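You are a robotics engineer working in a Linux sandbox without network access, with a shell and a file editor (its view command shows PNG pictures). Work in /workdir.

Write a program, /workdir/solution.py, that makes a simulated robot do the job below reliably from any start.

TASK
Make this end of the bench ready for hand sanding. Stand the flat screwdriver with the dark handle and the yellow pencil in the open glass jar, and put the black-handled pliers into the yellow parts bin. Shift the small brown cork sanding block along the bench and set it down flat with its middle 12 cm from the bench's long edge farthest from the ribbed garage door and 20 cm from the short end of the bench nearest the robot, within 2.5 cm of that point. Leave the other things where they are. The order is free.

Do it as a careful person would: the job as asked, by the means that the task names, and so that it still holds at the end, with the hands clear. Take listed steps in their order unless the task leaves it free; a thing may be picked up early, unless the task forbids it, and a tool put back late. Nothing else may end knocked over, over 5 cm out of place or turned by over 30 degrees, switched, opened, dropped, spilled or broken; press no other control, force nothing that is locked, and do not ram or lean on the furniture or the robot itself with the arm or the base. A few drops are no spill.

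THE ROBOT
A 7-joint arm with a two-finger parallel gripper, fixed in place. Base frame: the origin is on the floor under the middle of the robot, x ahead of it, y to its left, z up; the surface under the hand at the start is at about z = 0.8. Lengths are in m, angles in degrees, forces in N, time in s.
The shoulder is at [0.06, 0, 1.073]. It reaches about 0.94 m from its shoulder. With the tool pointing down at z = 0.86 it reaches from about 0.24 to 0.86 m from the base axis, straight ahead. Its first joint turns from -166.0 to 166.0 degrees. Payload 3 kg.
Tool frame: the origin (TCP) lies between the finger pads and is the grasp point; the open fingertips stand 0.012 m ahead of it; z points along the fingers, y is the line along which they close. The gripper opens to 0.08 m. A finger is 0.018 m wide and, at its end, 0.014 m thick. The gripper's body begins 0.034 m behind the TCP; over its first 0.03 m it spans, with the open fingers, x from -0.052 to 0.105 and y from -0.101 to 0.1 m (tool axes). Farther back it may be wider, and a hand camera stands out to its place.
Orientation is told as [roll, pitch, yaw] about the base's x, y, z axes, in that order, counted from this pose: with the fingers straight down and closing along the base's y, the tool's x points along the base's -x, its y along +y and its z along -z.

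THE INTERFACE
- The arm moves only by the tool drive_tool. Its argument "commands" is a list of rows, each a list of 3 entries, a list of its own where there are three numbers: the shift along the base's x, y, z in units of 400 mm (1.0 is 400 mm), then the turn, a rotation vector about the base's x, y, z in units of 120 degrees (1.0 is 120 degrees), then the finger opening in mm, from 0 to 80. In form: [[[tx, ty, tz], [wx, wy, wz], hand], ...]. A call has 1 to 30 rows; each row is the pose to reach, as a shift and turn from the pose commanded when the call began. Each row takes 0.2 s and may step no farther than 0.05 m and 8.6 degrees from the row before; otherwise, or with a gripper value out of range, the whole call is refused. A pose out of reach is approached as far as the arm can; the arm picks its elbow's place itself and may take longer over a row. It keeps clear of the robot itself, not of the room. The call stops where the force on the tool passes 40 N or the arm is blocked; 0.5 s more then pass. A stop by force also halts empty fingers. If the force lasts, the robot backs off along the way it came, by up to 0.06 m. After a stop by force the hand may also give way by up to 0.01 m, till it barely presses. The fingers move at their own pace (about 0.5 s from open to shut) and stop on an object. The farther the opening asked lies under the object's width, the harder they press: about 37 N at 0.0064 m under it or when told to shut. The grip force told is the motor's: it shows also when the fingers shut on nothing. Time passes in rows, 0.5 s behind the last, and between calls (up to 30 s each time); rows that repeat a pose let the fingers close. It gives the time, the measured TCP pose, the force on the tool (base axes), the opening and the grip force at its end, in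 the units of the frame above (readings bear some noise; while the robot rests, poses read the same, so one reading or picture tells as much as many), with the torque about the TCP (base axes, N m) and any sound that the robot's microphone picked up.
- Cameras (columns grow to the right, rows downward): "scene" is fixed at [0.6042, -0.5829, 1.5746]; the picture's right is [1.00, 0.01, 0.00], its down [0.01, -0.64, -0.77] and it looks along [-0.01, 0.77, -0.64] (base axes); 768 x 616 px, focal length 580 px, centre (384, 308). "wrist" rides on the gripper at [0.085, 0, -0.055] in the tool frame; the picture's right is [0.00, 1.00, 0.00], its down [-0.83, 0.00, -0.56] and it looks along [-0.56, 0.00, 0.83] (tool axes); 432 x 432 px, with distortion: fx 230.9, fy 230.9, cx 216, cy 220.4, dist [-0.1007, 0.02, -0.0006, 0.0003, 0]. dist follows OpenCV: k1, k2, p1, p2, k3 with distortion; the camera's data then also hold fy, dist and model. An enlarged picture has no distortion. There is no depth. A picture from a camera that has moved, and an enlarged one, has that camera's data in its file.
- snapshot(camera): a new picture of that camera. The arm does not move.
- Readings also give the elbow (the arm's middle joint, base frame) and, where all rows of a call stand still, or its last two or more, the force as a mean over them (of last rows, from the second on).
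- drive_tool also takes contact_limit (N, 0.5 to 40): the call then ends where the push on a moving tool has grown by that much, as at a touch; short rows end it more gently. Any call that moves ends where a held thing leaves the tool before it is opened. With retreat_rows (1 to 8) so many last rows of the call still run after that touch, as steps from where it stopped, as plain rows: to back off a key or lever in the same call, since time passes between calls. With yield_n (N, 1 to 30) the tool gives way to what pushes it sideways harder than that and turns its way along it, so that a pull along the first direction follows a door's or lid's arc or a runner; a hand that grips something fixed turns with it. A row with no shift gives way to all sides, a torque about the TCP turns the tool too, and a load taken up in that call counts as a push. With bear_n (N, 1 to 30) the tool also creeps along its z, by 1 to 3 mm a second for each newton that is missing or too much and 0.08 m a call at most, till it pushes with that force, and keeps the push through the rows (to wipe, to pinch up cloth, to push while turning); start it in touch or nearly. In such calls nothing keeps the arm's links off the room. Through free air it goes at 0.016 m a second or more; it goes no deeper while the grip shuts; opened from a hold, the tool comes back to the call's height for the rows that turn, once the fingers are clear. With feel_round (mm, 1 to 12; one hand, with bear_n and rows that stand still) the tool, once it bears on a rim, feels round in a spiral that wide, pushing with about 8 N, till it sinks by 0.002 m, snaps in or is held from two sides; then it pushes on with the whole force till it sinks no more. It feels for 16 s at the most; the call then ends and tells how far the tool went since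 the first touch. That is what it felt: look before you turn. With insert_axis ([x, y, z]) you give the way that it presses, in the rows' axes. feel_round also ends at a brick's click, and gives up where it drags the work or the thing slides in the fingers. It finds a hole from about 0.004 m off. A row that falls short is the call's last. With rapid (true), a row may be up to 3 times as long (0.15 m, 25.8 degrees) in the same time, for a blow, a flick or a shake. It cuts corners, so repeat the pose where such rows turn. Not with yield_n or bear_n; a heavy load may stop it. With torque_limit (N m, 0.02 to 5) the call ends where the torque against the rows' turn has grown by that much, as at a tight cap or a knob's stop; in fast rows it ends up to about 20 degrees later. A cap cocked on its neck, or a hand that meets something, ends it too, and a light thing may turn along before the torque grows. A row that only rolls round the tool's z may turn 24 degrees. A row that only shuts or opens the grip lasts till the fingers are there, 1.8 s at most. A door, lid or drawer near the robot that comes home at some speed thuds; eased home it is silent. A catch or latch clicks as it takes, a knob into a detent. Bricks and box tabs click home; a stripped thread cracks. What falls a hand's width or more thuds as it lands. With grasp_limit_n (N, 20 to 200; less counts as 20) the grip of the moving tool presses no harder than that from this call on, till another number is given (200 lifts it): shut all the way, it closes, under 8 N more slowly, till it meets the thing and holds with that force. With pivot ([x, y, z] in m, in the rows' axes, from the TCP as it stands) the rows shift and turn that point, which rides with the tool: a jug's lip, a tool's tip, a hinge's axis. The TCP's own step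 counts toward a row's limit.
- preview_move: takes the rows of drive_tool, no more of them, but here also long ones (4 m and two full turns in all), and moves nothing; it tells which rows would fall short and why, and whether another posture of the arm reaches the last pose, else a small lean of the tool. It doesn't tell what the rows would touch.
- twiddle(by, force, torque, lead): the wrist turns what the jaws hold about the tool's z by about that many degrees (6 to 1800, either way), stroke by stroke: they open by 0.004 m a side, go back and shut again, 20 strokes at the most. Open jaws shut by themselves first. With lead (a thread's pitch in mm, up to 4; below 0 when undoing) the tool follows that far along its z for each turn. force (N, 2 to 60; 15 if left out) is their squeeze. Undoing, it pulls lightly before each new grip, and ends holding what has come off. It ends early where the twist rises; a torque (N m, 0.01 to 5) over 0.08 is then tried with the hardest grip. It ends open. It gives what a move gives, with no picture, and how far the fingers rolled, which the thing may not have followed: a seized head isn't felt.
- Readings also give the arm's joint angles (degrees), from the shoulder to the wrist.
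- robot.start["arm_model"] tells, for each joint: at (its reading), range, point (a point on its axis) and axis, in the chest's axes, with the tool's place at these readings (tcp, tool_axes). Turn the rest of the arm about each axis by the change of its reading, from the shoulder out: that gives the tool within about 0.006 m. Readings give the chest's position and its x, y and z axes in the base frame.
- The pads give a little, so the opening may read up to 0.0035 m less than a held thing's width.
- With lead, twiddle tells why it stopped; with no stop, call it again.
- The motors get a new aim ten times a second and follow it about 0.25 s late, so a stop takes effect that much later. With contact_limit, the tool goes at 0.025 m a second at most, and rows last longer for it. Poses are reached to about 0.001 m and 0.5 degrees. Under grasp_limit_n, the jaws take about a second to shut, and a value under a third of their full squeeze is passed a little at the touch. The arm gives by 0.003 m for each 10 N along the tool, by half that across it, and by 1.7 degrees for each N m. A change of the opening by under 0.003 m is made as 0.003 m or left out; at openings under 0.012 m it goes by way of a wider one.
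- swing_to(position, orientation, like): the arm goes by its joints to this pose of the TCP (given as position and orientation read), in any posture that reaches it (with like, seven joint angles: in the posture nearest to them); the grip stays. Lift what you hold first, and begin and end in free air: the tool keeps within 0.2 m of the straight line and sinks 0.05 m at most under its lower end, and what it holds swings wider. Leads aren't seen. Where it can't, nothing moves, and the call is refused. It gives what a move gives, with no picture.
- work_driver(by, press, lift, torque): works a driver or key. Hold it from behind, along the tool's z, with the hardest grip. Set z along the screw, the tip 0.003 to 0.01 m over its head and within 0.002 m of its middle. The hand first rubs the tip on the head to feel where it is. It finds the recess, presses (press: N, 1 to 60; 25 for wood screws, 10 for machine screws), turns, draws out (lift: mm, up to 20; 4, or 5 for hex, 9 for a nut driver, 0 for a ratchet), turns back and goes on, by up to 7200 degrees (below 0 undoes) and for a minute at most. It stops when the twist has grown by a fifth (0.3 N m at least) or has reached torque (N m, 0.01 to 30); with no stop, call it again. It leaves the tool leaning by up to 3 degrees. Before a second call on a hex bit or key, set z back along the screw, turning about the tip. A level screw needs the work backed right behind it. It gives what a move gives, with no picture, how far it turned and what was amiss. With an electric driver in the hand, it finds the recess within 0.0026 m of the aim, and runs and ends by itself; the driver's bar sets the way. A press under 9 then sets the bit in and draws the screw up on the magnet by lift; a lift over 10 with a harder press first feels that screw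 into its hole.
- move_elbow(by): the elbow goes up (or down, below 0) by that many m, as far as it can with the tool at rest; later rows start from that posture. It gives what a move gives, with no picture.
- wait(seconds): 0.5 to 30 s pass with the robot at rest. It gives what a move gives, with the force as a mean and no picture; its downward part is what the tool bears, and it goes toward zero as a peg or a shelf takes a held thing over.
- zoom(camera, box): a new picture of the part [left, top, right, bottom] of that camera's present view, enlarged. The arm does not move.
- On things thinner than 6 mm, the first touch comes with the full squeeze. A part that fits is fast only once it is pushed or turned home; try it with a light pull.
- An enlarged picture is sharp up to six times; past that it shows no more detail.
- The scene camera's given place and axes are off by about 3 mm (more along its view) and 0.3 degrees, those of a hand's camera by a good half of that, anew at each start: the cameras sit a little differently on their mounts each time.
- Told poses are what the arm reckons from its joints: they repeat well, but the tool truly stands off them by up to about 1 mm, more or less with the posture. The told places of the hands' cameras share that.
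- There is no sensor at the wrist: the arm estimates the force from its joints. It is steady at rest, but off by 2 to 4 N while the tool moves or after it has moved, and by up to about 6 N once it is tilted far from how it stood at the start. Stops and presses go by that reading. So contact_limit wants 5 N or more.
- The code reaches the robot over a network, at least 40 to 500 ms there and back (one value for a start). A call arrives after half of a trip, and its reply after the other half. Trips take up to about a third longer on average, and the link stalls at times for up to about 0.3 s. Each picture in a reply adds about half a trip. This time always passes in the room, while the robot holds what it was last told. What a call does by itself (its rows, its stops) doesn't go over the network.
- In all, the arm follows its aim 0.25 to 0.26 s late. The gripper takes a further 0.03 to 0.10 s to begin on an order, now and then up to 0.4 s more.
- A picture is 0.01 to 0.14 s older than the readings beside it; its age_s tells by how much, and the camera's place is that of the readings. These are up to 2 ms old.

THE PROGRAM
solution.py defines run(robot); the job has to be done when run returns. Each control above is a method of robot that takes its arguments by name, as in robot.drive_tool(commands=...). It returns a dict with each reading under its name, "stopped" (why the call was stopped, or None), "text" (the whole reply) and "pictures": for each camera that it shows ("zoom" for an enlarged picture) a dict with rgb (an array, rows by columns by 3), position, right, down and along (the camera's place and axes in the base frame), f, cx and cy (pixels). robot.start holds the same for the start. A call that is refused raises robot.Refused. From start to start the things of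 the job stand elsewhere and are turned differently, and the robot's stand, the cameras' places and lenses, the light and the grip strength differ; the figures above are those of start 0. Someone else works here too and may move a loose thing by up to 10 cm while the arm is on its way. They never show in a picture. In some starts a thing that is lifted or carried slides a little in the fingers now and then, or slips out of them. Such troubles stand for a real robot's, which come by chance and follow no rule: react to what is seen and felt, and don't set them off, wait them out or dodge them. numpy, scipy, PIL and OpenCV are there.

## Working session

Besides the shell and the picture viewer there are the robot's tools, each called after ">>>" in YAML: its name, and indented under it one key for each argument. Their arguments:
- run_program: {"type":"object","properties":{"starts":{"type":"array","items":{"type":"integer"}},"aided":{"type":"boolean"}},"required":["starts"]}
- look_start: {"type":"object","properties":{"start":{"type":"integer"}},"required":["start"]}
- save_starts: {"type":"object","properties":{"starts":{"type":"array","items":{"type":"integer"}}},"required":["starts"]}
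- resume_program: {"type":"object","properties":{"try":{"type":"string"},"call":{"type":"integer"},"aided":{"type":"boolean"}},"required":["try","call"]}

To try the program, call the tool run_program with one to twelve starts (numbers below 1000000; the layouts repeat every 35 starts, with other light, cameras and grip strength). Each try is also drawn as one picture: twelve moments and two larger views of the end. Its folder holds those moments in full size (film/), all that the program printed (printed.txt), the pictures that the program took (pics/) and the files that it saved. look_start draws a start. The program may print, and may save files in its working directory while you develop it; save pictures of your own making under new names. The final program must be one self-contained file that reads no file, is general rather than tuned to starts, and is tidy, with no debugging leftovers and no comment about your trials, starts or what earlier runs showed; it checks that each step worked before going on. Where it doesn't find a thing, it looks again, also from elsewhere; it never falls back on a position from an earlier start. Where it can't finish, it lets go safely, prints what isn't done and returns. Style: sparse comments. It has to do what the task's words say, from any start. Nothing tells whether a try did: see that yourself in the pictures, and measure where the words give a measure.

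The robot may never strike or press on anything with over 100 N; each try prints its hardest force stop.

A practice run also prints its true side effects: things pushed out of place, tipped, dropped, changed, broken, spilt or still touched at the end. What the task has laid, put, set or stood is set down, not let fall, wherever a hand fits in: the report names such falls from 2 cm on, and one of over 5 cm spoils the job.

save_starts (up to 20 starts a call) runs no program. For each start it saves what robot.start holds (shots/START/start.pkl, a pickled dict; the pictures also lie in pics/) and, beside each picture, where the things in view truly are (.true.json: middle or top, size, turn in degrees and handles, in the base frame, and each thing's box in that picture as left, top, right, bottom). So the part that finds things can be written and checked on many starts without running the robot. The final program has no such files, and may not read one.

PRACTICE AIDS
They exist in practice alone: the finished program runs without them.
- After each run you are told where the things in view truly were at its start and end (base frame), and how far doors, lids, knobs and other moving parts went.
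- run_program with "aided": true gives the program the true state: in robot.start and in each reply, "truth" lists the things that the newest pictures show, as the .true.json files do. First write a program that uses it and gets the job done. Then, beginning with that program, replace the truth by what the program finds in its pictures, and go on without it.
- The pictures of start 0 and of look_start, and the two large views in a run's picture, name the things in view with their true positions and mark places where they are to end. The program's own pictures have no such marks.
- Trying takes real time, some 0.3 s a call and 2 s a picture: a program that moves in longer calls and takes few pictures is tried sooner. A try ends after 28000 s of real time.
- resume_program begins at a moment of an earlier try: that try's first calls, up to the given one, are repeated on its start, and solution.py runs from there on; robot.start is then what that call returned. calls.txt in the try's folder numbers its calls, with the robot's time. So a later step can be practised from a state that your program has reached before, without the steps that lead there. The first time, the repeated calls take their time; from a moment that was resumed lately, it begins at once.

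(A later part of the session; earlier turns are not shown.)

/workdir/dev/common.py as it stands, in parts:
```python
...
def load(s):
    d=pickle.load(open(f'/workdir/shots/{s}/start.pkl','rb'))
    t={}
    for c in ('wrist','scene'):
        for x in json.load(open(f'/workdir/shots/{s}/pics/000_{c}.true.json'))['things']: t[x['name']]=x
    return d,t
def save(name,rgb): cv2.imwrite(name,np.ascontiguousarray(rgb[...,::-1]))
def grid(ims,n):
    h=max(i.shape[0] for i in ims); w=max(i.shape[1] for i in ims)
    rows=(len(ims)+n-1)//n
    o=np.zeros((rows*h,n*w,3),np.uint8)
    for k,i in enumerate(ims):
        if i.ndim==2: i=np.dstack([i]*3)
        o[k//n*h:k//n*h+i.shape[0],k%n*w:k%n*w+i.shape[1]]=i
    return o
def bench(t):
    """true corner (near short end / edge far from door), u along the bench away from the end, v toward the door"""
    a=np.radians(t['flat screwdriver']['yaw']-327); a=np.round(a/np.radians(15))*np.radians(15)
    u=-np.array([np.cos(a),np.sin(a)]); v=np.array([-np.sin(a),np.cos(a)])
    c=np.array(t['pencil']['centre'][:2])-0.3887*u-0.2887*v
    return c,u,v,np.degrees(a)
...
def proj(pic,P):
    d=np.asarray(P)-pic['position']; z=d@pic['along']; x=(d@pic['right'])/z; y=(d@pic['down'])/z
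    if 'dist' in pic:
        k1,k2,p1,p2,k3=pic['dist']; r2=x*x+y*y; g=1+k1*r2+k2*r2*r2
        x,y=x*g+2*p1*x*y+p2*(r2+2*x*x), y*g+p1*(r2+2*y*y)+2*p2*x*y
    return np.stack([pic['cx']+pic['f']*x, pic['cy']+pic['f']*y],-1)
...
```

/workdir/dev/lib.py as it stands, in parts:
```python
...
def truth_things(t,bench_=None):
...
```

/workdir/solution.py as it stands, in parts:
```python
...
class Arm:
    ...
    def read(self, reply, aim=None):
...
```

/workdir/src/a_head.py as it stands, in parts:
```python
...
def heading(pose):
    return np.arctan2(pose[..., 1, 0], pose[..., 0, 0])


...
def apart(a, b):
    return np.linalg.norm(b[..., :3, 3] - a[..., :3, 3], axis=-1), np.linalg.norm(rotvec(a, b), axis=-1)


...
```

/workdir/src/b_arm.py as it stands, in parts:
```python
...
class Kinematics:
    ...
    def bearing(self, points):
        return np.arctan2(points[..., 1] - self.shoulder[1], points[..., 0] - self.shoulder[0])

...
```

```bash
cd /workdir && cat src/g_things.py; cat dev/spy.py dev/lib.py dev/t_plan.py dev/t_d.py dev/common.py
```

```text
# ---------------------------------------------------------------- finding things

class Tubes:
    """A part made of balls (x, y, z, radius) that are strung along axes."""

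    def __init__(self, cue, balls, axes=(1.0, 0, 0), ends=(), weight=1.0):
        self.cue, self.weight, self.ends = cue, weight, ends
        self.points, self.radii = balls[:, :3], balls[:, 3:]
        self.axes = np.broadcast_to(axes, self.points.shape)
        self.halo = max(0.005, 0.5 * self.radii.mean())

    def edges(self, poses, eye, reach):
        """Points just inside and just outside the outline seen from the eye, by pose and side."""
        centres = apply(poses, self.points)[:, None]
        axes = (self.axes @ np.swapaxes(poses[:, :3, :3], 1, 2))[:, None]
        across = unit(np.cross(axes, centres - eye)) * np.array([1, -1])[:, None, None]
        inside = [centres + np.maximum(self.radii - reach, 0) * across]
        outside = [centres + (self.radii + reach) * across]
        for end in self.ends:
            way = (reach + 0.002) * np.array([np.sign(end), 0, 0])
            tips = np.tile(self.points[np.abs(self.points[:, 0] - end) < 0.0021], (2, 2, 1))
            inside.append(apply(poses[:, None], tips - way))
            outside.append(apply(poses[:, None], tips + way))
        return np.concatenate(inside, 2), np.concatenate(outside, 2)

    def distance(self, x, y):
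        return np.min([np.hypot(x - p[0], y - p[1]) - r for p, r in zip(self.points, self.radii)], axis=0)


class Hull:
    """A convex part, given by its corners."""

    def __init__(self, cue, points, weight=1.0):
        self.cue, self.points, self.weight, self.halo = cue, points, weight, 0.014

    def edges(self, poses, eye, reach):
        eye = apply(np.linalg.inv(poses[0]), eye[None])[0]
        rays = self.points - eye
        ahead = unit(rays.mean(0))
        right = unit(np.cross(ahead, [0.3, 0.9, 0.1]))
        seen = rays @ np.array([right, np.cross(ahead, right)]).T / np.maximum(rays @ ahead, 1e-3)[:, None]
        outline = self.points[cv2.convexHull(seen.astype(np.float32), returnPoints=False)[:, 0]]
        inside, outside = [], []
        for a, b in zip(outline, np.roll(outline, 1, 0)):
            count = int(np.linalg.norm(b - a) / 0.005) + 1
            line = a + (np.arange(count)[:, None] + 0.5) / count * (b - a)
            across = unit(np.cross(b - a, a - eye))
            across *= reach * np.sign(across @ (a - self.points.mean(0)))
            inside.append(line - across)
            outside.append(line + across)
        return apply(poses, np.vstack(inside))[:, None], apply(poses, np.vstack(outside))[:, None]

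    def distance(self, x, y):
        planes = spatial.ConvexHull(self.points[:, :2]).equations
        return np.max([a * x + b * y + c for a, b, c in planes], axis=0)


def corners(*levels):
    return np.array([(x, y, z) for z, x0, x1, y0, y1 in levels for x in (x0, x1) for y in (y0, y1)])


def section(tool, low, high):
    return np.insert(tool.balls[(tool.balls[:, 0] >= low) & (tool.balls[:, 0] <= high)], 2, 0, axis=1)


PARTS = {
    "bin": [Hull("plastic", corners((0, -0.111, 0.111, -0.068, 0.068), (BIN_HEIGHT, -0.116, 0.116, -0.075, 0.075)))],
    "sander": [Hull("rust", corners((0.02, -0.058, 0.118, -0.055, 0.055), (0.046, -0.05, 0.116, -0.055, 0.055))),
               Hull("grey", corners((0.133, -0.014, 0.114, -0.03, 0.03), (0.164, -0.013, 0.11, -0.031, 0.031))),
               Hull("grey", corners((0.134, -0.105, -0.03, -0.015, 0.015), (0.161, -0.079, -0.02, -0.015, 0.015)), 0.5)],
    "jar": [Tubes("gold", np.c_[0.0435 * circle(48) + 0.1417 * UP, np.full(48, 0.0015)], np.cross(UP, circle(48))),
            Hull("glass", np.vstack([0.047 * circle(24) + z * UP for z in (0.004, 0.13)]))],
    "block": [Hull("cork", corners(*[(z, -0.0545, 0.0545, -0.0315, 0.0315) for z in (0, 0.027)]))],
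    "screwdriver": [Tubes("dark", section(SCREWDRIVER, -1, 0), ends=(-0.1075,)),
                    Tubes("dark", section(SCREWDRIVER, 0.01, 0.1))],
    "pliers": [Tubes("dark", section(PLIERS, -1, 0.012), ends=(-0.0865,)),
               Hull("steel", corners((0, 0.032, 0.072, -0.0125, 0.0125), (0.004, 0.032, 0.086, -0.006, 0.006)), 0.5)],
    "pencil": [Tubes("pencil", section(PENCIL, -0.059, 0.058), ends=(-0.0575, 0.057))],
}
HIDING = {"bin": [PARTS["bin"][0].points], "sander": [corners((0, *b[:4]), (b[4], *b[:4])) for b in SANDER_BOXES[:3]]}
SYMMETRIC = ("pencil", "block", "bin")
CONVINCING = {"bin": 0.35, "sander": 0.25, "jar": 0.17, "block": 0.3, "screwdriver": 0.29, "pliers": 0.29, "pencil": 0.4}


class Finder:
    """Looks for one thing in some views, in which the tall things that may hide it are blanked out."""

    def __init__(self, name, views, others):
        self.name, self.views, self.parts = name, views, PARTS[name]
        self.weights = np.array([part.weight for part in self.parts])
        solids = [apply(pose, solid) for other, pose in others.items() if other != name
                  for solid in HIDING.get(other, ())]
        self.layers = []
        for view in views:
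            covered = np.max([view.outline(solid) for solid in solids] + [view.hidden], axis=0) > 0
            self.layers.append({part.cue: np.where(covered, np.float32(np.nan), view.cue(part.cue))
                                for part in self.parts})

    def contrasts(self, poses, reach):
        """By part and pose: how well the outline shows, and how much of it is in sight."""
        totals, amounts = np.zeros((2, len(self.parts), len(poses)))
        for view, layer in zip(self.views, self.layers):
            sharp = view.sharpness(poses[0, :3, 3])
            for k, part in enumerate(self.parts):
                inside, outside = (lookup(layer[part.cue], view.project(points))
                                   for points in part.edges(poses, view.pose[:3, 3], reach + 0.0006 / sharp))
                steps = np.clip(inside - outside, -0.5, 1)
                step = 0.7 * steps.min(1) + 0.3 * steps.max(1)
                totals[k] += sharp * np.nansum(step, 1) / step.shape[1]
                amounts[k] += sharp * np.isfinite(step).mean(1)
        return totals / (amounts + 0.15), amounts

    def score(self, poses, size):
        return self.weights @ self.contrasts(poses, 0.0008 * size)[0] / self.weights.sum()

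    def likeness(self, pose):
        means = self.contrasts(pose[None], 0.002)[0][:, 0]
        return np.average(means, weights=self.weights) / 2 + means.min() / 2

    def in_sight(self, pose):
        return self.contrasts(pose[None], 0.002)[1].min()

    def fit(self, pose):
        """The best pose on the bench near a guess, and its likeness."""
        rounds = (20, 10, 5, 2, 1) if self.name in HIDING else (4, 2, 1, 0.5)
        pose = polish(self.score, pose, slide, (0.001, 0.001, 0.01 * (self.name != "jar")), rounds)
        if self.name == "pencil":
            pose = max((pose, pose @ turn("z", np.pi)), key=self.eraser)
        return pose, self.likeness(pose)

    def eraser(self, pose):
        rubber, ferrule = (apply(pose, shift(span(*xs, 0.001))[:, :3, 3]) for xs in ((-0.073, -0.067), (-0.066, -0.059)))
        return sum(np.nansum(view.sample("rust", rubber)) + np.nansum(view.sample("steel", ferrule))
                   for view in self.views)

    def top_view(self, part, grid):
        height = (resting(self.name)[2, 3] + part.points[:, 2].mean()) * UP
        values = np.array([lookup(masked_blur(layer[part.cue], 1), view.project(grid.points + height))
                           for view, layer in zip(self.views, self.layers)])
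        if part.cue == "dark":
            values -= np.array([masked_blur(value, 0.03 / grid.cell) for value in values])
        weights = np.isfinite(values) * np.array([view.sharpness(grid.points) for view in self.views])
        mean = (np.nan_to_num(values) * weights).sum(0) / (weights.sum(0) + 0.05)
        return (mean ** 4 if self.name == "bin" else mean).astype(np.float32)

    def candidates(self, grid, count):
        """The poses on a grid at which the top view is most like the thing."""
        half = int(0.14 / grid.cell)
        x, y = np.meshgrid(*[np.arange(-half, half + 1) * grid.cell] * 2)
        matches = []
        for part in self.parts:
            distance = part.distance(x, y)
            inside, halo = distance < 0.0005, (distance > 0.002) & (distance < 0.002 + part.halo)
            matches.append((self.top_view(part, grid), (inside / inside.sum() - halo / halo.sum()).astype(np.float32)))
        angles = np.arange(0, 1 if self.name == "jar" else 180 if self.name in SYMMETRIC else 360, 4.0)
        scores = np.zeros((len(angles),) + grid.points.shape[:2], np.float32)
        for score, angle in zip(scores, angles):
            spin = cv2.getRotationMatrix2D((half, half), -angle, 1)
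            each = [cv2.filter2D(image, -1, cv2.warpAffine(kernel, spin, kernel.shape), borderType=cv2.BORDER_CONSTANT)
                    for image, kernel in matches]
            score += np.mean(each, 0) + np.min(each, 0)
        for _ in range(count):
            k, r, c = np.unravel_index(np.argmax(scores), scores.shape)
            yield grid.pose @ shift(grid.xs[c], grid.ys[r]) @ turn("z", np.radians(angles[k])) @ resting(self.name)
            near, alike = int(0.03 / grid.cell), np.abs((angles - angles[k] + 180) % 360 - 180) < 40
            scores[alike, max(r - near, 0):r + near, max(c - near, 0):c + near] = -9

    def search(self, pose, xs, ys, count=4):
        grid = Grid(pose, xs, ys, 0.002 if self.name in TOOLS or self.name == "jar" else 0.004)
        return max((self.fit(guess) for guess in self.candidates(grid, count)), key=lambda found: found[1])

    def in_hand(self, tool, hold):
        """The hold that the pictures show: the thing may have slid or turned between the pads."""
        pads = tool @ shift(z=PAD_Z)

        def moves(pose, offsets):
            along = shift(*(offsets[:, :1] * pose[:3, 0] + offsets[:, 1:2] * pose[:3, 2]).T)
            return pads @ turn("y", offsets[:, 2]) @ np.linalg.inv(pads) @ along @ pose

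        known = tool @ np.linalg.inv(hold)
        guesses = moves(known, np.stack(combos(span(-0.03, 0.03, 0.01), [0], np.radians(span(-60, 60, 2.5))), 1))
        guesses = np.vstack([known[None], guesses])
        fits = [polish(self.score, guess, moves, (0.001, 0.0005, 0.008), (3, 1.5, 0.7))
                for guess in (known, guesses[np.argmax(self.score(guesses, 4))])]
        scores = [self.score(pose[None], 2)[0] for pose in [known] + fits] - np.array([0, 0.05, 0.1])
        best = ([known] + fits)[np.argmax(scores)]
        return np.linalg.inv(best) @ tool if scores.max() > 0.2 else hold

    def in_jar(self, jar):
        """How well the views show the tool leaning in the jar."""
        bearing, lean, foot, side = combos(np.radians(np.arange(0, 360, 8)), np.radians([10, 17, 23, 30]),
                                           (-0.04, -0.025), (-0.02, 0, 0.02))
        poses = (jar @ turn("z", bearing) @ shift(foot, side, JAR_FLOOR) @ turn("y", np.pi / 2 + lean)
                 @ shift(-TOOLS[self.name].reach))

        def moves(pose, offsets):
            return (pose @ shift(0, offsets[:, 0], offsets[:, 1]) @ turn("y", offsets[:, 2]) @ turn("z", offsets[:, 3]))

        fits = [polish(self.score, pose, moves, (0.001, 0.001, 0.015, 0.015), (4, 2, 1))
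                for pose in poses[np.argsort(self.score(poses, 5))[-3:]]]
        return max(((pose, self.likeness(pose)) for pose in fits), key=lambda found: found[1])


def dark_share(view, bin_pose):
    """The share of the bin's floor that something dark covers."""
    floor = Grid(bin_pose @ shift(z=0.01), (-0.1, 0.1), (-0.06, 0.06), 0.002)
    plastic = view.sample("plastic", floor.points)
    return (plastic < 0.3).sum() / max(np.isfinite(plastic).sum(), 0.3 * plastic.size)


import pickle, time, traceback
TN={'pencil':'pencil','screwdriver':'flat screwdriver','pliers':'pliers','block':'sanding block','jar':'brush jar','bin':'parts bin','sander':'sheet sander'}
OUT=[]; SPY=None; PICS=[]
def log(*a): OUT.append(' '.join(str(x) for x in a))
def note(name,pose,*sc):
    w=SPY and SPY.t.get(TN.get(name.split()[0])); e=''
    if w: e='err '+str(((pose[:2,3]-w['centre'][:2])*1000).round())
    log('   see',name,pose[:3,3].round(3),round(float(np.degrees(heading(pose)))),e,np.round(sc,2))
def note_hold(name,a,b):
    f=lambda h:f"{(np.linalg.inv(h)[:3,3]*1000).round()} {np.degrees(np.arctan2(h[0,2],h[0,0])):.0f}"
    log('   hold',name,f(a),'->',f(b))
def note_text(t): log('  ',t)
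class Spy:
    def __init__(s,r): s.r=r; s.start=r.start; s.Refused=r.Refused; s.t={x['name']:x for x in r.start.get('truth',[])}; s.n=0; s.job=None
    def __getattr__(s,k):
        def f(**a):
            o=getattr(s.r,k)(**a); s.n+=1; held=s.job and s.job.held and s.job.held[0]
            for x in o.get('truth',[]):
                old=s.t.get(x['name'])
                if old and 'centre' in x and x['name']!=TN.get(held) and np.linalg.norm(np.subtract(old['centre'],x['centre']))>.003: log('   MOVED',x['name'],old['centre'],x['centre'],old.get('yaw'),x.get('yaw'),'tilt',x.get('tilt'))
                s.t[x['name']]=x
            if o.get('pictures') and s.job:
                arm=s.job.arm
                PICS.append(dict(n=s.n,cam=a['camera'],pic=list(o['pictures'].values())[0],pose=arm.pose,q=arm.joints,opening=arm.opening,truth=dict(s.t),things=dict(s.job.things),held=s.job.held))
            if k in('snapshot','zoom'): return o
            if 'position' in o:
                w=s.t.get(TN.get(held)); m=''
                if w:
                    R=Rotation.from_euler('xyz',o['orientation'],degrees=True).as_matrix()@TOOL_DOWN
                    m=f"{held} t{w['tilt']} inhand {(R.T@(np.array(w['centre'])-o['position'])*1000).round(0)}"
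                log(s.n,k[:5],o['time'],np.round(o['position'],3).tolist(),'q',np.round(o['joint angles']).astype(int).tolist(),'F',o['wrist_force'][2],'op',o['opening'],m,(o['stopped'] or '')[:90],o.get('sound') or '')
            return o
        return f
def run(robot):
    global SPY
    t0=time.process_time(); SPY=Spy(robot); job=Job(SPY); SPY.job=job
    import builtins
    def p(*a): log('PRINT',*a); builtins.print(*a)
    globals()['print']=p
    for m in ('take','put_in','lay','confirm','survey','put_aside'):
        def wrap(m=m,f=getattr(job,m)):
            def g(*a): log('==',m,*[x for x in a if isinstance(x,str)],f'cpu {time.process_time()-t0:.0f}'); return f(*a)
            return g
        setattr(job,m,wrap())
    try: job.run()
    except Exception: log(traceback.format_exc()); raise
    finally:
        log('goal',job.goal,'cpu',round(time.process_time()-t0))
        open('log.txt','w').write('\n'.join(OUT))
        for x in PICS: x['pic']=dict(x['pic'],rgb=cv2.imencode('.png',x['pic']['rgb'])[1])
        pickle.dump(dict(pics=PICS,bench=job.planner.bench,cams={k:(c.error,c.bench_colour) for k,c in job.eyes.cameras.items()},start={k:v for k,v in robot.start.items() if k!='pictures'}),open('pics.pkl','wb'))
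import glob
from common import *
for f in sorted(glob.glob('/workdir/src/[a-y]_*.py')): exec(compile(open(f).read(),f,'exec'))
def truth_things(t,bench_=None):
    th={}
    def F(k,dy=0): return flat(*t[k]['centre'][:2],np.radians(t[k]['yaw']+dy))
    if 'pencil' in t: th['pencil']=F('pencil',-90)@PENCIL.resting
    if 'flat screwdriver' in t: th['screwdriver']=F('flat screwdriver')@SCREWDRIVER.resting
    if 'pliers' in t: th['pliers']=F('pliers')@shift(0,0.007)@PLIERS.resting
    if 'sanding block' in t: th['block']=F('sanding block')
    if 'brush jar' in t: th['jar']=F('brush jar')
    if 'parts bin' in t: th['bin']=F('parts bin',-90)
    if 'sheet sander' in t: th['sander']=F('sheet sander')
    elif bench_ is not None:
        c,u,v,a=bench_; th['sander']=flat(*(c+.1095*u+.3247*v),np.radians(a+142))
    return th
def true_bench(t):
    c,u,v,a=bench(t); return flat(*(c+.42*v),np.arctan2(u[1],u[0]))
def survey_dirs(): return sorted(glob.glob('/workdir/runs/00[89]_start*'),key=lambda d:int(d.split('start')[1]))
def load_views(L,K,cams):
    views=[]
    for l in L:
        v=View(l['pic'],cams[l['cam']]); sol=[apply(l['pose'],p) for p in fingers(l['opening'])+[PALM]]
        if l['cam']=='scene': sol+=K.solids(l['q'])+[apply(l['pose'],p) for p in FITTINGS]
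        v.hide(sol,3); views.append(v)
    return views
def load_survey(d):
    D=pickle.load(open(d+'/survey.pkl','rb')); K=Kinematics(D['start']); cams={'scene':Camera(1),'wrist':Camera(.6)}
    s=int(d.split('start')[1]); t=load(s%35)[1]
    return s,load_views(D['log'],K,cams),t,cams
def load_cal(d):
    s,V,t,cams=load_survey(d); b,cs=pickle.load(open(d+'/cal.pkl','rb'))
    for c,(e,col) in zip(cams.values(),cs): c.error,c.bench_colour=e,col
    return s,V,t,b
def overlay(v,name,pose,size=280,cue=None,draw=True):
    eye=apply(np.linalg.inv(pose),v.pose[None,:3,3])[0]
    P=[v.project(apply(pose,sum(p.edges(eye,1e-5)).reshape(-1,3)/2)) for p in PARTS[name]]
    A=np.vstack(P)
    if not np.isfinite(A).all(): return None
    c=(A.min(0)+A.max(0))/2; h=(A.max(0)-A.min(0)).max()*.62
    if (c<0).any() or (c>v.size).any(): return None
    k=size/2/h; M=np.array([[k,0,size/2-k*(c[0]-.5)],[0,k,size/2-k*(c[1]-.5)]])
    src=(255*np.clip(v.rgb/200,0,1)**.7).astype(np.uint8) if cue is None else np.dstack([np.nan_to_num(v.cue(cue)*255).clip(0,255).astype(np.uint8)]*3)
    im=cv2.warpAffine(src,M,(size,size),flags=cv2.INTER_LINEAR)
    for p,col in zip(P,[(0,255,255),(255,0,255),(0,255,0)]):
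        if draw:
            for x in (p-c)*k+size/2: cv2.circle(im,(int(round(x[0])),int(round(x[1]))),1,col,-1)
    return im
from lib import *
import time,sys
for s in range(int(sys.argv[1]),35,int(sys.argv[2])):
    d,t=load(s); K=Kinematics(d); pl=Planner(K); pl.things.update(truth_things(t,bench(t))); pl.bench=true_bench(t); o=f'{s:2d} '; t0=time.time()
    goal=apply(pl.bench,[(.2,.3,0)])[0]
    for name in ('pencil','screwdriver','pliers'):
        try:
            h,place=pl.for_tool(name,goal,True); st=''
            if place is not None:
                pl.things[name]=place; h,place=pl.for_tool(name,goal,True); st='STAGE' if place is None else 'STAGE AGAIN'
            c,p,g=pl.putting(name,h)
            o+=f'| {name[:4]} {st} {c:.1f}+{pl.taking(name,h[None])[0]:.1f} s{h[0,3]*1000:.0f} t{np.degrees(np.arcsin(h[0,2])):.0f}{"F" if h[0,0]>0 else "B"} gap{g*1000:.0f}'
            if name!='pliers': pl.standing[name]=np.linalg.inv(pl.things['jar'])@p@np.linalg.inv(h)
        except Trouble as e: o+=f'| {name} FAIL'
        pl.things.pop(name)
    c,h,p=pl.laying('block',LEVEL_HOLDS['block'],*pl.block_places(goal))
    print(o,'| block',round(c,1),f'{time.time()-t0:.0f}s',flush=True)
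from lib import *
import time,sys
names=['bin','sander','jar','block','screwdriver','pliers','pencil']
def err(n,p,T):
    e=np.linalg.inv(T)@p; a=np.degrees(heading(e))
    if n in SYMMETRIC: a=(a+90)%180-90
    if n=='jar': a=0
    return f'{e[0,3]*1000:.0f},{e[1,3]*1000:.0f},{a:.0f}'
for d in survey_dirs()[int(sys.argv[1])::int(sys.argv[2])]:
    s,V,t,b=load_cal(d); th=truth_things(t,bench(t)); got={}; o=f'{s:2d}'; t0=time.time()
    for n in names:
        F=Finder(n,V,got); g=Grid(b,(-.08,.85),(-.5,.5),.002 if n in TOOLS or n=='jar' else .004)
        R=sorted((F.fit(p) for p in F.candidates(g,4)),key=lambda r:-r[1]); got[n]=R[0][0]
        other=[r[1] for r in R if apart(r[0],th[n])[0]>.06]
        o+=f' |{n[:3]} {err(n,R[0][0],th[n])} {R[0][1]:.2f}/{max(other+[0]):.2f}'
    print(o,f'{time.time()-t0:.0f}s',flush=True)
import pickle, json, numpy as np, cv2
def load(s):
    d=pickle.load(open(f'/workdir/shots/{s}/start.pkl','rb'))
    t={}
    for c in ('wrist','scene'):
        for x in json.load(open(f'/workdir/shots/{s}/pics/000_{c}.true.json'))['things']: t[x['name']]=x
    return d,t
def save(name,rgb): cv2.imwrite(name,np.ascontiguousarray(rgb[...,::-1]))
def grid(ims,n):
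    h=max(i.shape[0] for i in ims); w=max(i.shape[1] for i in ims)
    rows=(len(ims)+n-1)//n
    o=np.zeros((rows*h,n*w,3),np.uint8)
    for k,i in enumerate(ims):
        if i.ndim==2: i=np.dstack([i]*3)
        o[k//n*h:k//n*h+i.shape[0],k%n*w:k%n*w+i.shape[1]]=i
    return o
def bench(t):
    """true corner (near short end / edge far from door), u along the bench away from the end, v toward the door"""
    a=np.radians(t['flat screwdriver']['yaw']-327); a=np.round(a/np.radians(15))*np.radians(15)
    u=-np.array([np.cos(a),np.sin(a)]); v=np.array([-np.sin(a),np.cos(a)])
    c=np.array(t['pencil']['centre'][:2])-0.3887*u-0.2887*v
    return c,u,v,np.degrees(a)
from scipy.spatial.transform import Rotation as Rot
R0=np.diag([-1.,1,-1])
def pose(r): return np.array(r['position']), Rot.from_euler('xyz',r['orientation'],degrees=True).as_matrix()@R0
def proj(pic,P):
    d=np.asarray(P)-pic['position']; z=d@pic['along']; x=(d@pic['right'])/z; y=(d@pic['down'])/z
    if 'dist' in pic:
        k1,k2,p1,p2,k3=pic['dist']; r2=x*x+y*y; g=1+k1*r2+k2*r2*r2
        x,y=x*g+2*p1*x*y+p2*(r2+2*x*x), y*g+p1*(r2+2*y*y)+2*p2*x*y
    return np.stack([pic['cx']+pic['f']*x, pic['cy']+pic['f']*y],-1)
def plane(pic,o,ea,eb,ra,rb,res,step=0.01,gain=1.0):
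    A=np.arange(ra[0],ra[1],res); B=np.arange(rb[0],rb[1],res)
    P=o+A[None,:,None]*ea+B[:,None,None]*eb
    uv=(proj(pic,P)-.5).astype(np.float32)
    im=cv2.remap(pic['rgb'],uv[...,0],uv[...,1],cv2.INTER_LINEAR)
    im=(255*np.clip(im/255*gain,0,1)**0.7).astype(np.uint8)
    if step:
        ov=im.copy()
        for a in np.arange(np.ceil(ra[0]/step)*step,ra[1],step):
            x=int(round((a-ra[0])/res)); cv2.line(ov,(x,0),(x,len(B)),(0,255,255) if abs(a)<1e-6 else (0,160,255),1); cv2.putText(im,f'{a*1000:.0f}',(x,10),0,.33,(255,255,255))
        for b in np.arange(np.ceil(rb[0]/step)*step,rb[1],step):
            y=int(round((b-rb[0])/res)); cv2.line(ov,(0,y),(len(A),y),(0,255,255) if abs(b)<1e-6 else (0,160,255),1); cv2.putText(im,f'{b*1000:.0f}',(0,y),0,.33,(255,255,255))
        im=cv2.addWeighted(im,.7,ov,.3,0)
    return im
```

View /workdir/start0/pics/000_scene.png

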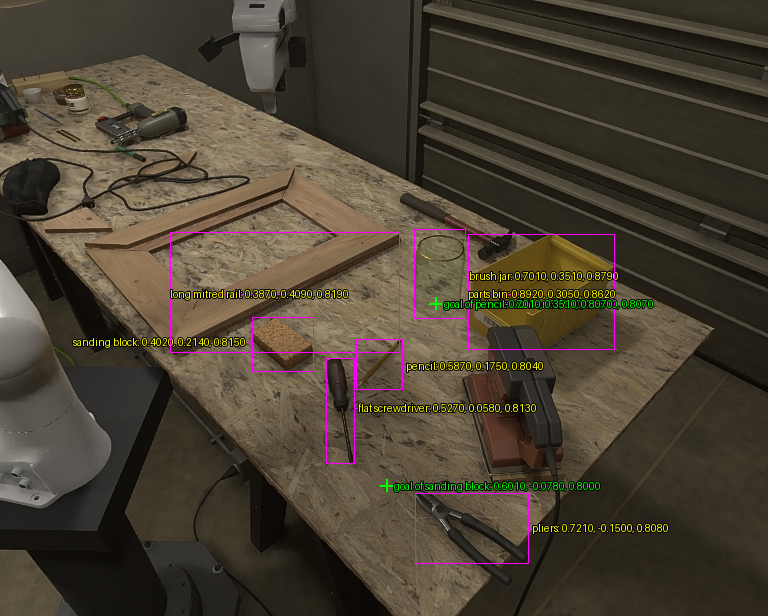

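```bash
cd /workdir && cat > build.sh <<'E'
#!/bin/bash
cd /workdir; cat src/[a-y]_*.py dev/spy.py > solution.py; python -m pyflakes solution.py 2>/dev/null; python -c "import ast;ast.parse(open('solution.py').read())"
E
chmod +x build.sh; ./build.sh; ls runs | tail -3
```

```text
009_start4
009_start6
009_start9
```

>>> run_program:
  starts: [30]
  aided: true

```text
start 30: the program ran to its end; ended at 226 s after 106 calls; force stops 0; side effects: none; picture: runs/010_start30/film.png
truly, at the start (base frame, m): flat screwdriver middle [0.569, 0.236, 0.813], turned 147.0 degrees; brush jar middle [0.743, -0.174, 0.879], turned -123.0 degrees; pencil middle [0.609, 0.111, 0.804], turned -167.0 degrees; pliers middle [0.325, 0.364, 0.808], turned -21.0 degrees; parts bin middle [0.382, -0.219, 0.862], turned -6.0 degrees; sanding block middle [0.592, 0.369, 0.815], turned 180.0 degrees; bench top top [1.44, -0.021, 0.8], turned 180.0 degrees; sheet sander switch middle [0.337, 0.069, 0.969], slid to 0.0 (shut 0.0, open 0.01); sheet sander middle [0.33, 0.074, 0.883], turned -38.0 degrees; front paper clamp middle [0.44, 0.019, 0.819], turned to -0.0 degrees (shut 0.0, open 70.0); rear paper clamp middle [0.297, 0.13, 0.819], turned to -0.0 degrees (shut 0.0, open 70.0)
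truly, at the end (base frame, m): flat screwdriver middle [0.744, -0.176, 0.903], turned -96.0 degrees; brush jar middle [0.743, -0.174, 0.879], turned -123.0 degrees; pencil middle [0.748, -0.169, 0.865], turned -120.0 degrees; pliers middle [0.376, -0.201, 0.812], turned -97.0 degrees; parts bin middle [0.382, -0.222, 0.862], turned -6.0 degrees; sanding block middle [0.422, 0.28, 0.815], turned -180.0 degrees; sheet sander switch middle [0.337, 0.069, 0.969], slid to 0.0 (shut 0.0, open 0.01); rear paper clamp middle [0.297, 0.13, 0.819], turned to -0.0 degrees (shut 0.0, open 70.0); sheet sander middle [0.33, 0.074, 0.883], turned -38.0 degrees; front paper clamp middle [0.44, 0.019, 0.819], turned to -0.0 degrees (shut 0.0, open 70.0)
truly, parts that move: sheet sander switch slides from 0 (shut) to 10 (open) mm: 0 at the start, 0 to 0 on the way, 0 at the end; front paper clamp turns from 0 (shut) to 70 (open) degrees: -0 at the start, -0 to -0 on the way, -0 at the end; rear paper clamp turns from 0 (shut) to 70 (open) degrees: -0 at the start, -0 to -0 on the way, -0 at the end
```

```bash
cd /workdir && cat runs/010_start30/printed.txt; cut -c1-190 runs/010_start30/log.txt
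```

```text
== survey cpu 0
3 drive 3.7 [0.434, 0.169, 1.204] q [3, -20, 14, 118, 13, 94, 34] F 1.7 op 0.0799   
6 drive 7.7 [0.703, 0.203, 1.15] q [7, 27, 16, 69, -9, 90, -4] F -0.7 op 0.0799   
9 drive 12.0 [0.74, -0.135, 1.144] q [-12, 34, 8, 59, -17, 95, -59] F 2.3 op 0.0799   
12 drive 17.4 [0.36, -0.123, 1.204] q [-17, -48, 2, 142, -12, 79, -112] F 0.4 op 0.0799   
   see bin [ 0.383 -0.219  0.8  ] 85 err [1. 0.] [0.69]
   see sander [0.331 0.075 0.8  ] -38 err [1. 1.] [0.5]
   see jar [ 0.744 -0.175  0.8  ] 0 err [ 1. -1.] [0.54]
   see block [0.593 0.37  0.8  ] 0 err [1. 1.] [0.88]
   see screwdriver [0.569 0.236 0.812] 147 err [0. 0.] [0.43]
   see pliers [0.328 0.372 0.808] -22 err [3. 8.] [0.58]
   see pencil [0.611 0.11  0.804] 103 err [ 2. -1.] [0.67]
== take pencil cpu 15
15 drive 39.9 [0.607, 0.039, 1.017] q [-24, 13, 17, 114, 36, 75, 41] F -0.6 op 0.0258   
16 drive 41.1 [0.624, 0.051, 0.995] q [-23, 18, 17, 111, 39, 74, 52] F -0.1 op 0.0258   
   see pencil [0.61  0.111 0.804] 103 err [ 1. -0.] [0.65 0.65 1.99]
19 drive 47.8 [0.625, 0.05, 0.876] q [-22, 30, 18, 112, 39, 62, 45] F 1.5 op 0.0258   
   see pencil [0.61  0.111 0.804] 103 err [ 1. -0.] [0.72 0.72 2.4 ]
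22 drive 51.7 [0.624, 0.05, 0.827] q [-22, 36, 17, 111, 39, 59, 43] F 0.6 op 0.0258   
23 drive 54.7 [0.624, 0.05, 0.816] q [-21, 37, 17, 110, 39, 58, 42] F 1.0 op 0.0258  stopped in row 11: the force on the tool changed by as much as was asked; the commanded po 
24 drive 55.6 [0.625, 0.05, 0.816] q [-21, 37, 17, 111, 39, 58, 42] F 0.2 op 0.0258   
   see pencil [0.609 0.112 0.804] 103 err [0. 1.] [0.85 0.81 1.2 ]
26 drive 57.8 [0.625, 0.05, 0.817] q [-21, 37, 17, 111, 39, 58, 42] F 1.0 op 0.0063   
27 drive 59.2 [0.624, 0.05, 0.836] q [-22, 34, 17, 111, 39, 59, 43] F 1.5 op 0.0063 pencil t90 inhand [35. -1. 53.]  
28 drive 61.3 [0.624, 0.05, 0.996] q [-23, 18, 17, 111, 39, 74, 52] F -1.3 op 0.0063 pencil t90 inhand [35. -1. 54.]  
== put_in cpu 18
29 drive 64.9 [0.754, -0.181, 1.111] q [-19, 18, 6, 96, -16, 45, 32] F 1.6 op 0.0063 pencil t159 inhand [36. -1. 53.]  
   see jar [ 0.744 -0.175  0.8  ] 0 err [ 1. -1.] [0.54 0.54 1.66]
   hold pencil [34. -0. 53.] 45 -> [34. -0. 53.] 45
32 drive 72.8 [0.755, -0.182, 0.954] q [-18, 28, 4, 104, -23, 27, 40] F 0.0 op 0.0063 pencil t159 inhand [35. -1. 54.]  
33 drive 75.4 [0.755, -0.181, 0.942] q [-18, 29, 4, 104, -24, 26, 41] F 0.9 op 0.0062 pencil t159 inhand [35. -1. 54.]  
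   put pencil: gap 0.004 left -0.000
   MOVED pencil [0.746, -0.176, 0.879] [0.75, -0.179, 0.872] -113.0 -114.0 tilt 157
34 drive 76.9 [0.755, -0.181, 0.942] q [-18, 29, 4, 104, -24, 26, 41] F 0.9 op 0.0141   
35 drive 78.3 [0.754, -0.182, 0.962] q [-18, 27, 4, 104, -23, 28, 39] F 0.5 op 0.0141   
36 drive 79.5 [0.755, -0.181, 0.995] q [-19, 25, 5, 103, -21, 31, 38] F 0.7 op 0.0141   
== confirm pencil cpu 18
   see pencil in jar [ 0.751 -0.18   0.872] 146 err [ 1. -1.] [0.81]
== take screwdriver cpu 18
39 drive 85.3 [0.634, 0.195, 0.995] q [-8, 29, 25, 92, 10, 82, 46] F 1.1 op 0.0522   
   see screwdriver [0.569 0.236 0.812] 147 err [0. 0.] [0.47 0.47 1.96]
42 drive 92.4 [0.633, 0.195, 0.876] q [-6, 38, 22, 96, 9, 69, 43] F 0.8 op 0.0522   
   see screwdriver [0.571 0.235 0.812] 147 err [ 2. -1.] [0.54 0.54 1.82]
45 drive 96.2 [0.634, 0.196, 0.829] q [-5, 42, 21, 96, 8, 65, 42] F 0.8 op 0.0522   
46 drive 98.7 [0.634, 0.195, 0.817] q [-6, 44, 22, 96, 6, 64, 42] F 0.9 op 0.0522   
   see screwdriver [0.569 0.237 0.812] 147 err [-0.  1.] [0.5  0.5  0.63]
48 drive 100.9 [0.634, 0.195, 0.817] q [-6, 44, 22, 96, 6, 64, 42] F 1.0 op 0.0312   
49 drive 102.3 [0.634, 0.195, 0.837] q [-6, 42, 23, 96, 7, 66, 43] F -0.5 op 0.0312 screwdriver t3 inhand [65. -2. 42.]  
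50 drive 104.5 [0.634, 0.195, 0.997] q [-8, 29, 24, 92, 11, 82, 46] F -0.8 op 0.0312 screwdriver t3 inhand [64. -1. 42.]  
== put_in cpu 21
51 drive 111.0 [0.746, -0.149, 1.16] q [-46, 42, 39, 59, 19, 93, -97] F -0.7 op 0.0312 screwdriver t77 inhand [65. -0. 42.]  
   see jar [ 0.744 -0.175  0.8  ] 0 err [ 1. -1.] [0.57 0.57 1.2 ]
   hold screwdriver [64. -1. 42.] 33 -> [64. -1. 42.] 33
   MOVED pencil [0.75, -0.179, 0.872] [0.751, -0.175, 0.871] -114.0 -119.0 tilt 154
54 drive 119.2 [0.747, -0.149, 1.0] q [-48, 46, 37, 76, 19, 76, -108] F 0.0 op 0.0312 screwdriver t78 inhand [64. -0. 42.]  
55 drive 122.1 [0.746, -0.149, 0.984] q [-48, 46, 36, 77, 19, 75, -109] F 1.1 op 0.0312 screwdriver t78 inhand [64. -1. 42.]  
   put screwdriver: gap 0.000 left -0.004
   MOVED flat screwdriver [0.745, -0.164, 0.909] [0.744, -0.176, 0.903] -95.0 -96.0 tilt 67
   MOVED pencil [0.751, -0.173, 0.87] [0.748, -0.169, 0.865] -121.0 -120.0 tilt 146
56 drive 123.8 [0.746, -0.149, 0.984] q [-48, 47, 36, 77, 19, 75, -109] F 1.0 op 0.0462   
57 drive 125.2 [0.746, -0.148, 1.004] q [-48, 45, 37, 76, 19, 76, -108] F -0.8 op 0.0462   
58 drive 126.6 [0.746, -0.149, 1.077] q [-48, 42, 38, 71, 20, 83, -104] F 0.7 op 0.0462   
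== confirm screwdriver cpu 21
   see screwdriver in jar [ 0.747 -0.168  0.902] -100 err [3. 8.] [0.37]
== take pliers cpu 21
61 drive 136.9 [0.263, 0.398, 0.994] q [-2, -32, 73, 144, 1, 46, -90] F 0.2 op 0.0762   
   see pliers [0.328 0.372 0.808] -22 err [3. 8.] [0.59 0.59 2.03]
64 drive 143.5 [0.263, 0.398, 0.875] q [-32, -26, 105, 147, -10, 30, -74] F -0.5 op 0.0762   
   see pliers [0.328 0.372 0.808] -22 err [3. 8.] [0.63 0.62 2.4 ]
67 drive 147.3 [0.264, 0.399, 0.828] q [-44, -31, 119, 146, -7, 23, -73] F -0.4 op 0.0762   
68 drive 150.2 [0.263, 0.398, 0.815] q [-47, -32, 122, 146, -6, 22, -73] F -1.2 op 0.0762  stopped in row 11: the force on the tool changed by as much as was asked; the commanded po 
69 drive 151.2 [0.263, 0.398, 0.816] q [-46, -32, 122, 146, -6, 22, -73] F -1.2 op 0.0762   
   see pliers [0.328 0.372 0.808] -21 err [3. 8.] [0.5  0.5  0.69]
71 drive 153.3 [0.263, 0.398, 0.816] q [-46, -32, 122, 146, -6, 22, -73] F -1.1 op 0.0539   
72 drive 154.7 [0.263, 0.398, 0.836] q [-43, -29, 117, 146, -8, 25, -73] F -1.4 op 0.0539 pliers t1 inhand [57.  8. 43.]  
73 drive 156.8 [0.263, 0.398, 0.996] q [4, -24, 67, 144, -10, 47, -82] F -2.1 op 0.0539 pliers t1 inhand [57.  7. 42.]  
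== put_in cpu 25
74 drive 162.7 [0.388, -0.159, 1.084] q [-24, -32, -5, 147, 5, 67, -114] F -0.5 op 0.0539 pliers t36 inhand [57.  8. 42.]  
   see bin [ 0.384 -0.219  0.8  ] 85 err [2. 0.] [0.74 0.68 1.42]
   hold pliers [57. -0. 42.] 30 -> [59. -0. 42.] 30
77 drive 171.1 [0.388, -0.158, 0.919] q [-20, -15, -8, 160, 8, 38, -118] F -1.2 op 0.0539 pliers t36 inhand [57.  8. 43.]  
   MOVED parts bin [0.382, -0.219, 0.862] [0.382, -0.222, 0.863] -6.0 -6.0 tilt 0
78 drive 174.6 [0.388, -0.159, 0.9] q [-20, -11, -8, 160, 9, 34, -119] F 2.5 op 0.0539 pliers t32 inhand [59.  8. 40.]  
   put pliers: gap 0.000 left -0.007
   MOVED pliers [0.375, -0.211, 0.854] [0.376, -0.201, 0.812] -96.0 -97.0 tilt 1
79 drive 176.4 [0.389, -0.159, 0.899] q [-20, -11, -8, 160, 9, 34, -119] F 2.1 op 0.0659   
80 drive 177.7 [0.389, -0.159, 0.92] q [-20, -14, -8, 160, 7, 37, -118] F 1.3 op 0.0659   
81 drive 179.1 [0.388, -0.159, 0.993] q [-23, -25, -5, 156, 5, 52, -116] F -0.8 op 0.0659   
== confirm pliers cpu 26
   dark share 0.227
== take block cpu 26
84 drive 187.2 [0.586, 0.353, 0.992] q [2, 23, 35, 104, -15, 58, 40] F 1.5 op 0.0799   
85 drive 188.1 [0.593, 0.371, 0.992] q [5, 26, 34, 100, -16, 60, 45] F 0.9 op 0.0799   
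   see block [0.593 0.37  0.8  ] 0 err [1. 1.] [0.87 0.87 2.09]
88 drive 194.3 [0.593, 0.37, 0.878] q [8, 35, 29, 104, -22, 48, 48] F 0.7 op 0.0799   
   see block [0.594 0.369 0.8  ] 1 err [2. 0.] [0.88 0.83 1.79]
91 drive 198.0 [0.593, 0.37, 0.831] q [9, 40, 28, 103, -26, 43, 50] F 0.8 op 0.0799   
92 drive 200.5 [0.593, 0.37, 0.819] q [10, 42, 27, 103, -26, 42, 50] F 1.1 op 0.0799   
   see block [0.594 0.368 0.8  ] 0 err [ 2. -1.] [0.61 0.56 0.7 ]
94 drive 202.6 [0.593, 0.37, 0.819] q [10, 42, 27, 103, -26, 42, 50] F 1.1 op 0.062   
95 drive 204.0 [0.593, 0.37, 0.839] q [9, 39, 28, 103, -25, 44, 50] F 1.0 op 0.062 block t0 inhand [ 1. -0.  4.]  
96 drive 206.1 [0.593, 0.37, 0.998] q [4, 25, 35, 100, -16, 60, 44] F -0.9 op 0.062 block t0 inhand [1. 0. 3.]  
== lay cpu 27
97 drive 209.0 [0.423, 0.28, 0.999] q [0, -12, 37, 141, 10, 50, 30] F 1.4 op 0.062 block t0 inhand [ 1. -0.  4.]  
   hold block [ 0. -0. 19.] -180 -> [ 0. -0. 19.] -180
100 drive 217.5 [0.422, 0.28, 0.83] q [1, 16, 34, 144, -21, 24, 52] F 0.7 op 0.062 block t0 inhand [ 1. -0.  3.]  
101 drive 220.4 [0.423, 0.28, 0.818] q [2, 18, 31, 144, -24, 23, 54] F 2.1 op 0.062 block t0 inhand [1. 0. 3.] stopped in row 11: the force on the tool changed by as much as was asked; the c
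102 drive 222.2 [0.423, 0.28, 0.818] q [2, 18, 31, 144, -24, 23, 54] F 1.9 op 0.0799   
103 drive 223.6 [0.423, 0.28, 0.838] q [0, 15, 35, 145, -19, 25, 51] F 0.2 op 0.0799   
104 drive 225.7 [0.423, 0.28, 0.993] q [-2, -12, 40, 141, 10, 48, 30] F 2.1 op 0.0799   
   see block [0.423 0.28  0.8  ] 0 err [1. 0.] [0.89 0.89 2.08]
goal [0.4224198  0.27991971 0.8       ] cpu 27
```

View /workdir/runs/010_start30/film.png

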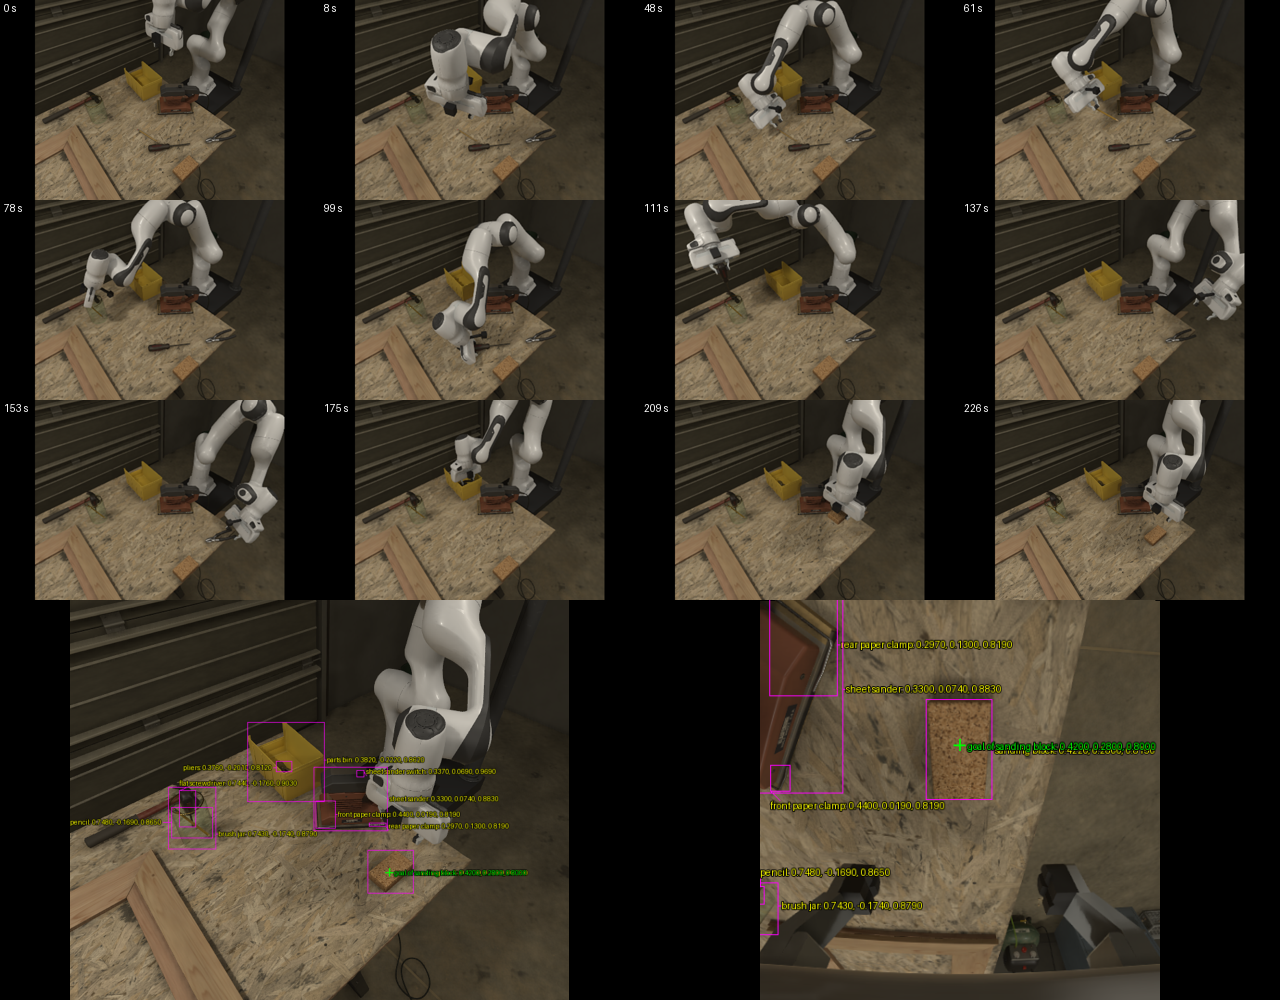

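```bash
cd /workdir/dev && cat > t_p.py <<'E'
from lib import *
import sys
for s in range(35):
    d,t=load(s); K=Kinematics(d); th=truth_things(t,bench(t))
    b=th['bin']; j=th['jar']; 
    rel=(np.degrees(heading(b)-K.bearing(b[:3,3]))+180)%360-180
    print(s,'bin r %.2f'%np.linalg.norm(b[:2,3]-K.shoulder[:2]),'rel %.0f'%rel,'jar r %.2f'%np.linalg.norm(j[:2,3]-K.shoulder[:2]),'shoulder z %.3f'%K.shoulder[2],'jar-bin %.2f'%apart(b,j)[0],'jar-block %.2f'%apart(j,th['block'])[0],'pl r %.2f'%np.linalg.norm(th['pliers'][:2,3]-K.shoulder[:2]))
E
python t_p.py; cd ..; python - <<'E'
import sys; sys.path.insert(0,'dev')
from common import *
ims=[]
for s in (0,6,16,26,4,31):
    d,t=load(s); p=d['pictures']['scene']; c=proj(p,np.array(t['parts bin' if s not in (4,31) else 'sanding block']['centre'])).astype(int)
    im=np.pad(p['rgb'],((120,120),(120,120),(0,0)))[c[1]:c[1]+240,c[0]:c[0]+240]
    ims.append(cv2.resize((255*(im/255.)**.7).astype(np.uint8),(420,420),interpolation=cv2.INTER_CUBIC))
save('v_fail.png',grid(ims,3))
E
```

```text
0 bin r 0.89 rel -161 jar r 0.73 shoulder z 1.073 jar-bin 0.20 jar-block 0.33 pl r 0.67
1 bin r 0.91 rel 118 jar r 0.69 shoulder z 1.073 jar-bin 0.22 jar-block 0.16 pl r 0.73
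2 bin r 0.82 rel 78 jar r 0.70 shoulder z 1.073 jar-bin 0.35 jar-block 0.29 pl r 0.41
3 bin r 0.86 rel 104 jar r 0.64 shoulder z 1.073 jar-bin 0.29 jar-block 0.40 pl r 0.62
4 bin r 0.75 rel 50 jar r 0.85 shoulder z 1.073 jar-bin 0.38 jar-block 0.11 pl r 0.28
5 bin r 0.80 rel -60 jar r 0.81 shoulder z 1.073 jar-bin 0.27 jar-block 0.48 pl r 0.30
6 bin r 0.88 rel 168 jar r 0.92 shoulder z 1.073 jar-bin 0.31 jar-block 0.44 pl r 0.44
7 bin r 0.85 rel 177 jar r 0.74 shoulder z 1.073 jar-bin 0.40 jar-block 0.44 pl r 0.36
8 bin r 0.68 rel -27 jar r 0.80 shoulder z 1.073 jar-bin 0.33 jar-block 0.41 pl r 0.31
9 bin r 0.92 rel -83 jar r 0.76 shoulder z 1.073 jar-bin 0.26 jar-block 0.37 pl r 0.54
10 bin r 0.88 rel 107 jar r 0.62 shoulder z 1.073 jar-bin 0.34 jar-block 0.42 pl r 0.59
11 bin r 0.72 rel 175 jar r 0.48 shoulder z 1.073 jar-bin 0.26 jar-block 0.35 pl r 0.66
12 bin r 0.83 rel 48 jar r 0.87 shoulder z 1.073 jar-bin 0.36 jar-block 0.24 pl r 0.35
13 bin r 0.86 rel -152 jar r 0.67 shoulder z 1.073 jar-bin 0.24 jar-block 0.19 pl r 0.70
14 bin r 0.78 rel 79 jar r 0.61 shoulder z 1.073 jar-bin 0.19 jar-block 0.18 pl r 0.48
15 bin r 0.84 rel -133 jar r 0.84 shoulder z 1.073 jar-bin 0.30 jar-block 0.43 pl r 0.31
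16 bin r 0.89 rel -14 jar r 0.72 shoulder z 1.073 jar-bin 0.30 jar-block 0.31 pl r 0.40
17 bin r 0.81 rel -168 jar r 0.79 shoulder z 1.073 jar-bin 0.34 jar-block 0.23 pl r 0.33
18 bin r 0.86 rel 170 jar r 0.63 shoulder z 1.073 jar-bin 0.30 jar-block 0.28 pl r 0.47
19 bin r 0.78 rel 59 jar r 0.84 shoulder z 1.073 jar-bin 0.28 jar-block 0.32 pl r 0.35
20 bin r 0.84 rel -158 jar r 0.59 shoulder z 1.073 jar-bin 0.28 jar-block 0.18 pl r 0.66
21 bin r 0.85 rel -101 jar r 0.76 shoulder z 1.073 jar-bin 0.28 jar-block 0.41 pl r 0.35
22 bin r 0.68 rel -119 jar r 0.75 shoulder z 1.073 jar-bin 0.27 jar-block 0.35 pl r 0.39
23 bin r 0.79 rel 128 jar r 0.58 shoulder z 1.073 jar-bin 0.22 jar-block 0.33 pl r 0.66
24 bin r 0.86 rel 26 jar r 0.69 shoulder z 1.073 jar-bin 0.25 jar-block 0.30 pl r 0.53
25 bin r 0.90 rel -173 jar r 0.84 shoulder z 1.073 jar-bin 0.29 jar-block 0.30 pl r 0.33
26 bin r 0.86 rel 111 jar r 0.82 shoulder z 1.073 jar-bin 0.44 jar-block 0.18 pl r 0.35
27 bin r 0.89 rel -11 jar r 0.87 shoulder z 1.073 jar-bin 0.48 jar-block 0.25 pl r 0.32
28 bin r 0.87 rel 54 jar r 0.88 shoulder z 1.073 jar-bin 0.28 jar-block 0.53 pl r 0.29
29 bin r 0.74 rel -152 jar r 0.84 shoulder z 1.073 jar-bin 0.42 jar-block 0.27 pl r 0.37
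30 bin r 0.39 rel -62 jar r 0.70 shoulder z 1.073 jar-bin 0.36 jar-block 0.56 pl r 0.46
31 bin r 0.79 rel -150 jar r 0.86 shoulder z 1.073 jar-bin 0.41 jar-block 0.15 pl r 0.38
32 bin r 0.84 rel 106 jar r 0.71 shoulder z 1.073 jar-bin 0.28 jar-block 0.35 pl r 0.32
33 bin r 0.80 rel 173 jar r 0.92 shoulder z 1.073 jar-bin 0.39 jar-block 0.34 pl r 0.34
34 bin r 0.84 rel -79 jar r 0.65 shoulder z 1.073 jar-bin 0.36 jar-block 0.10 pl r 0.32
```

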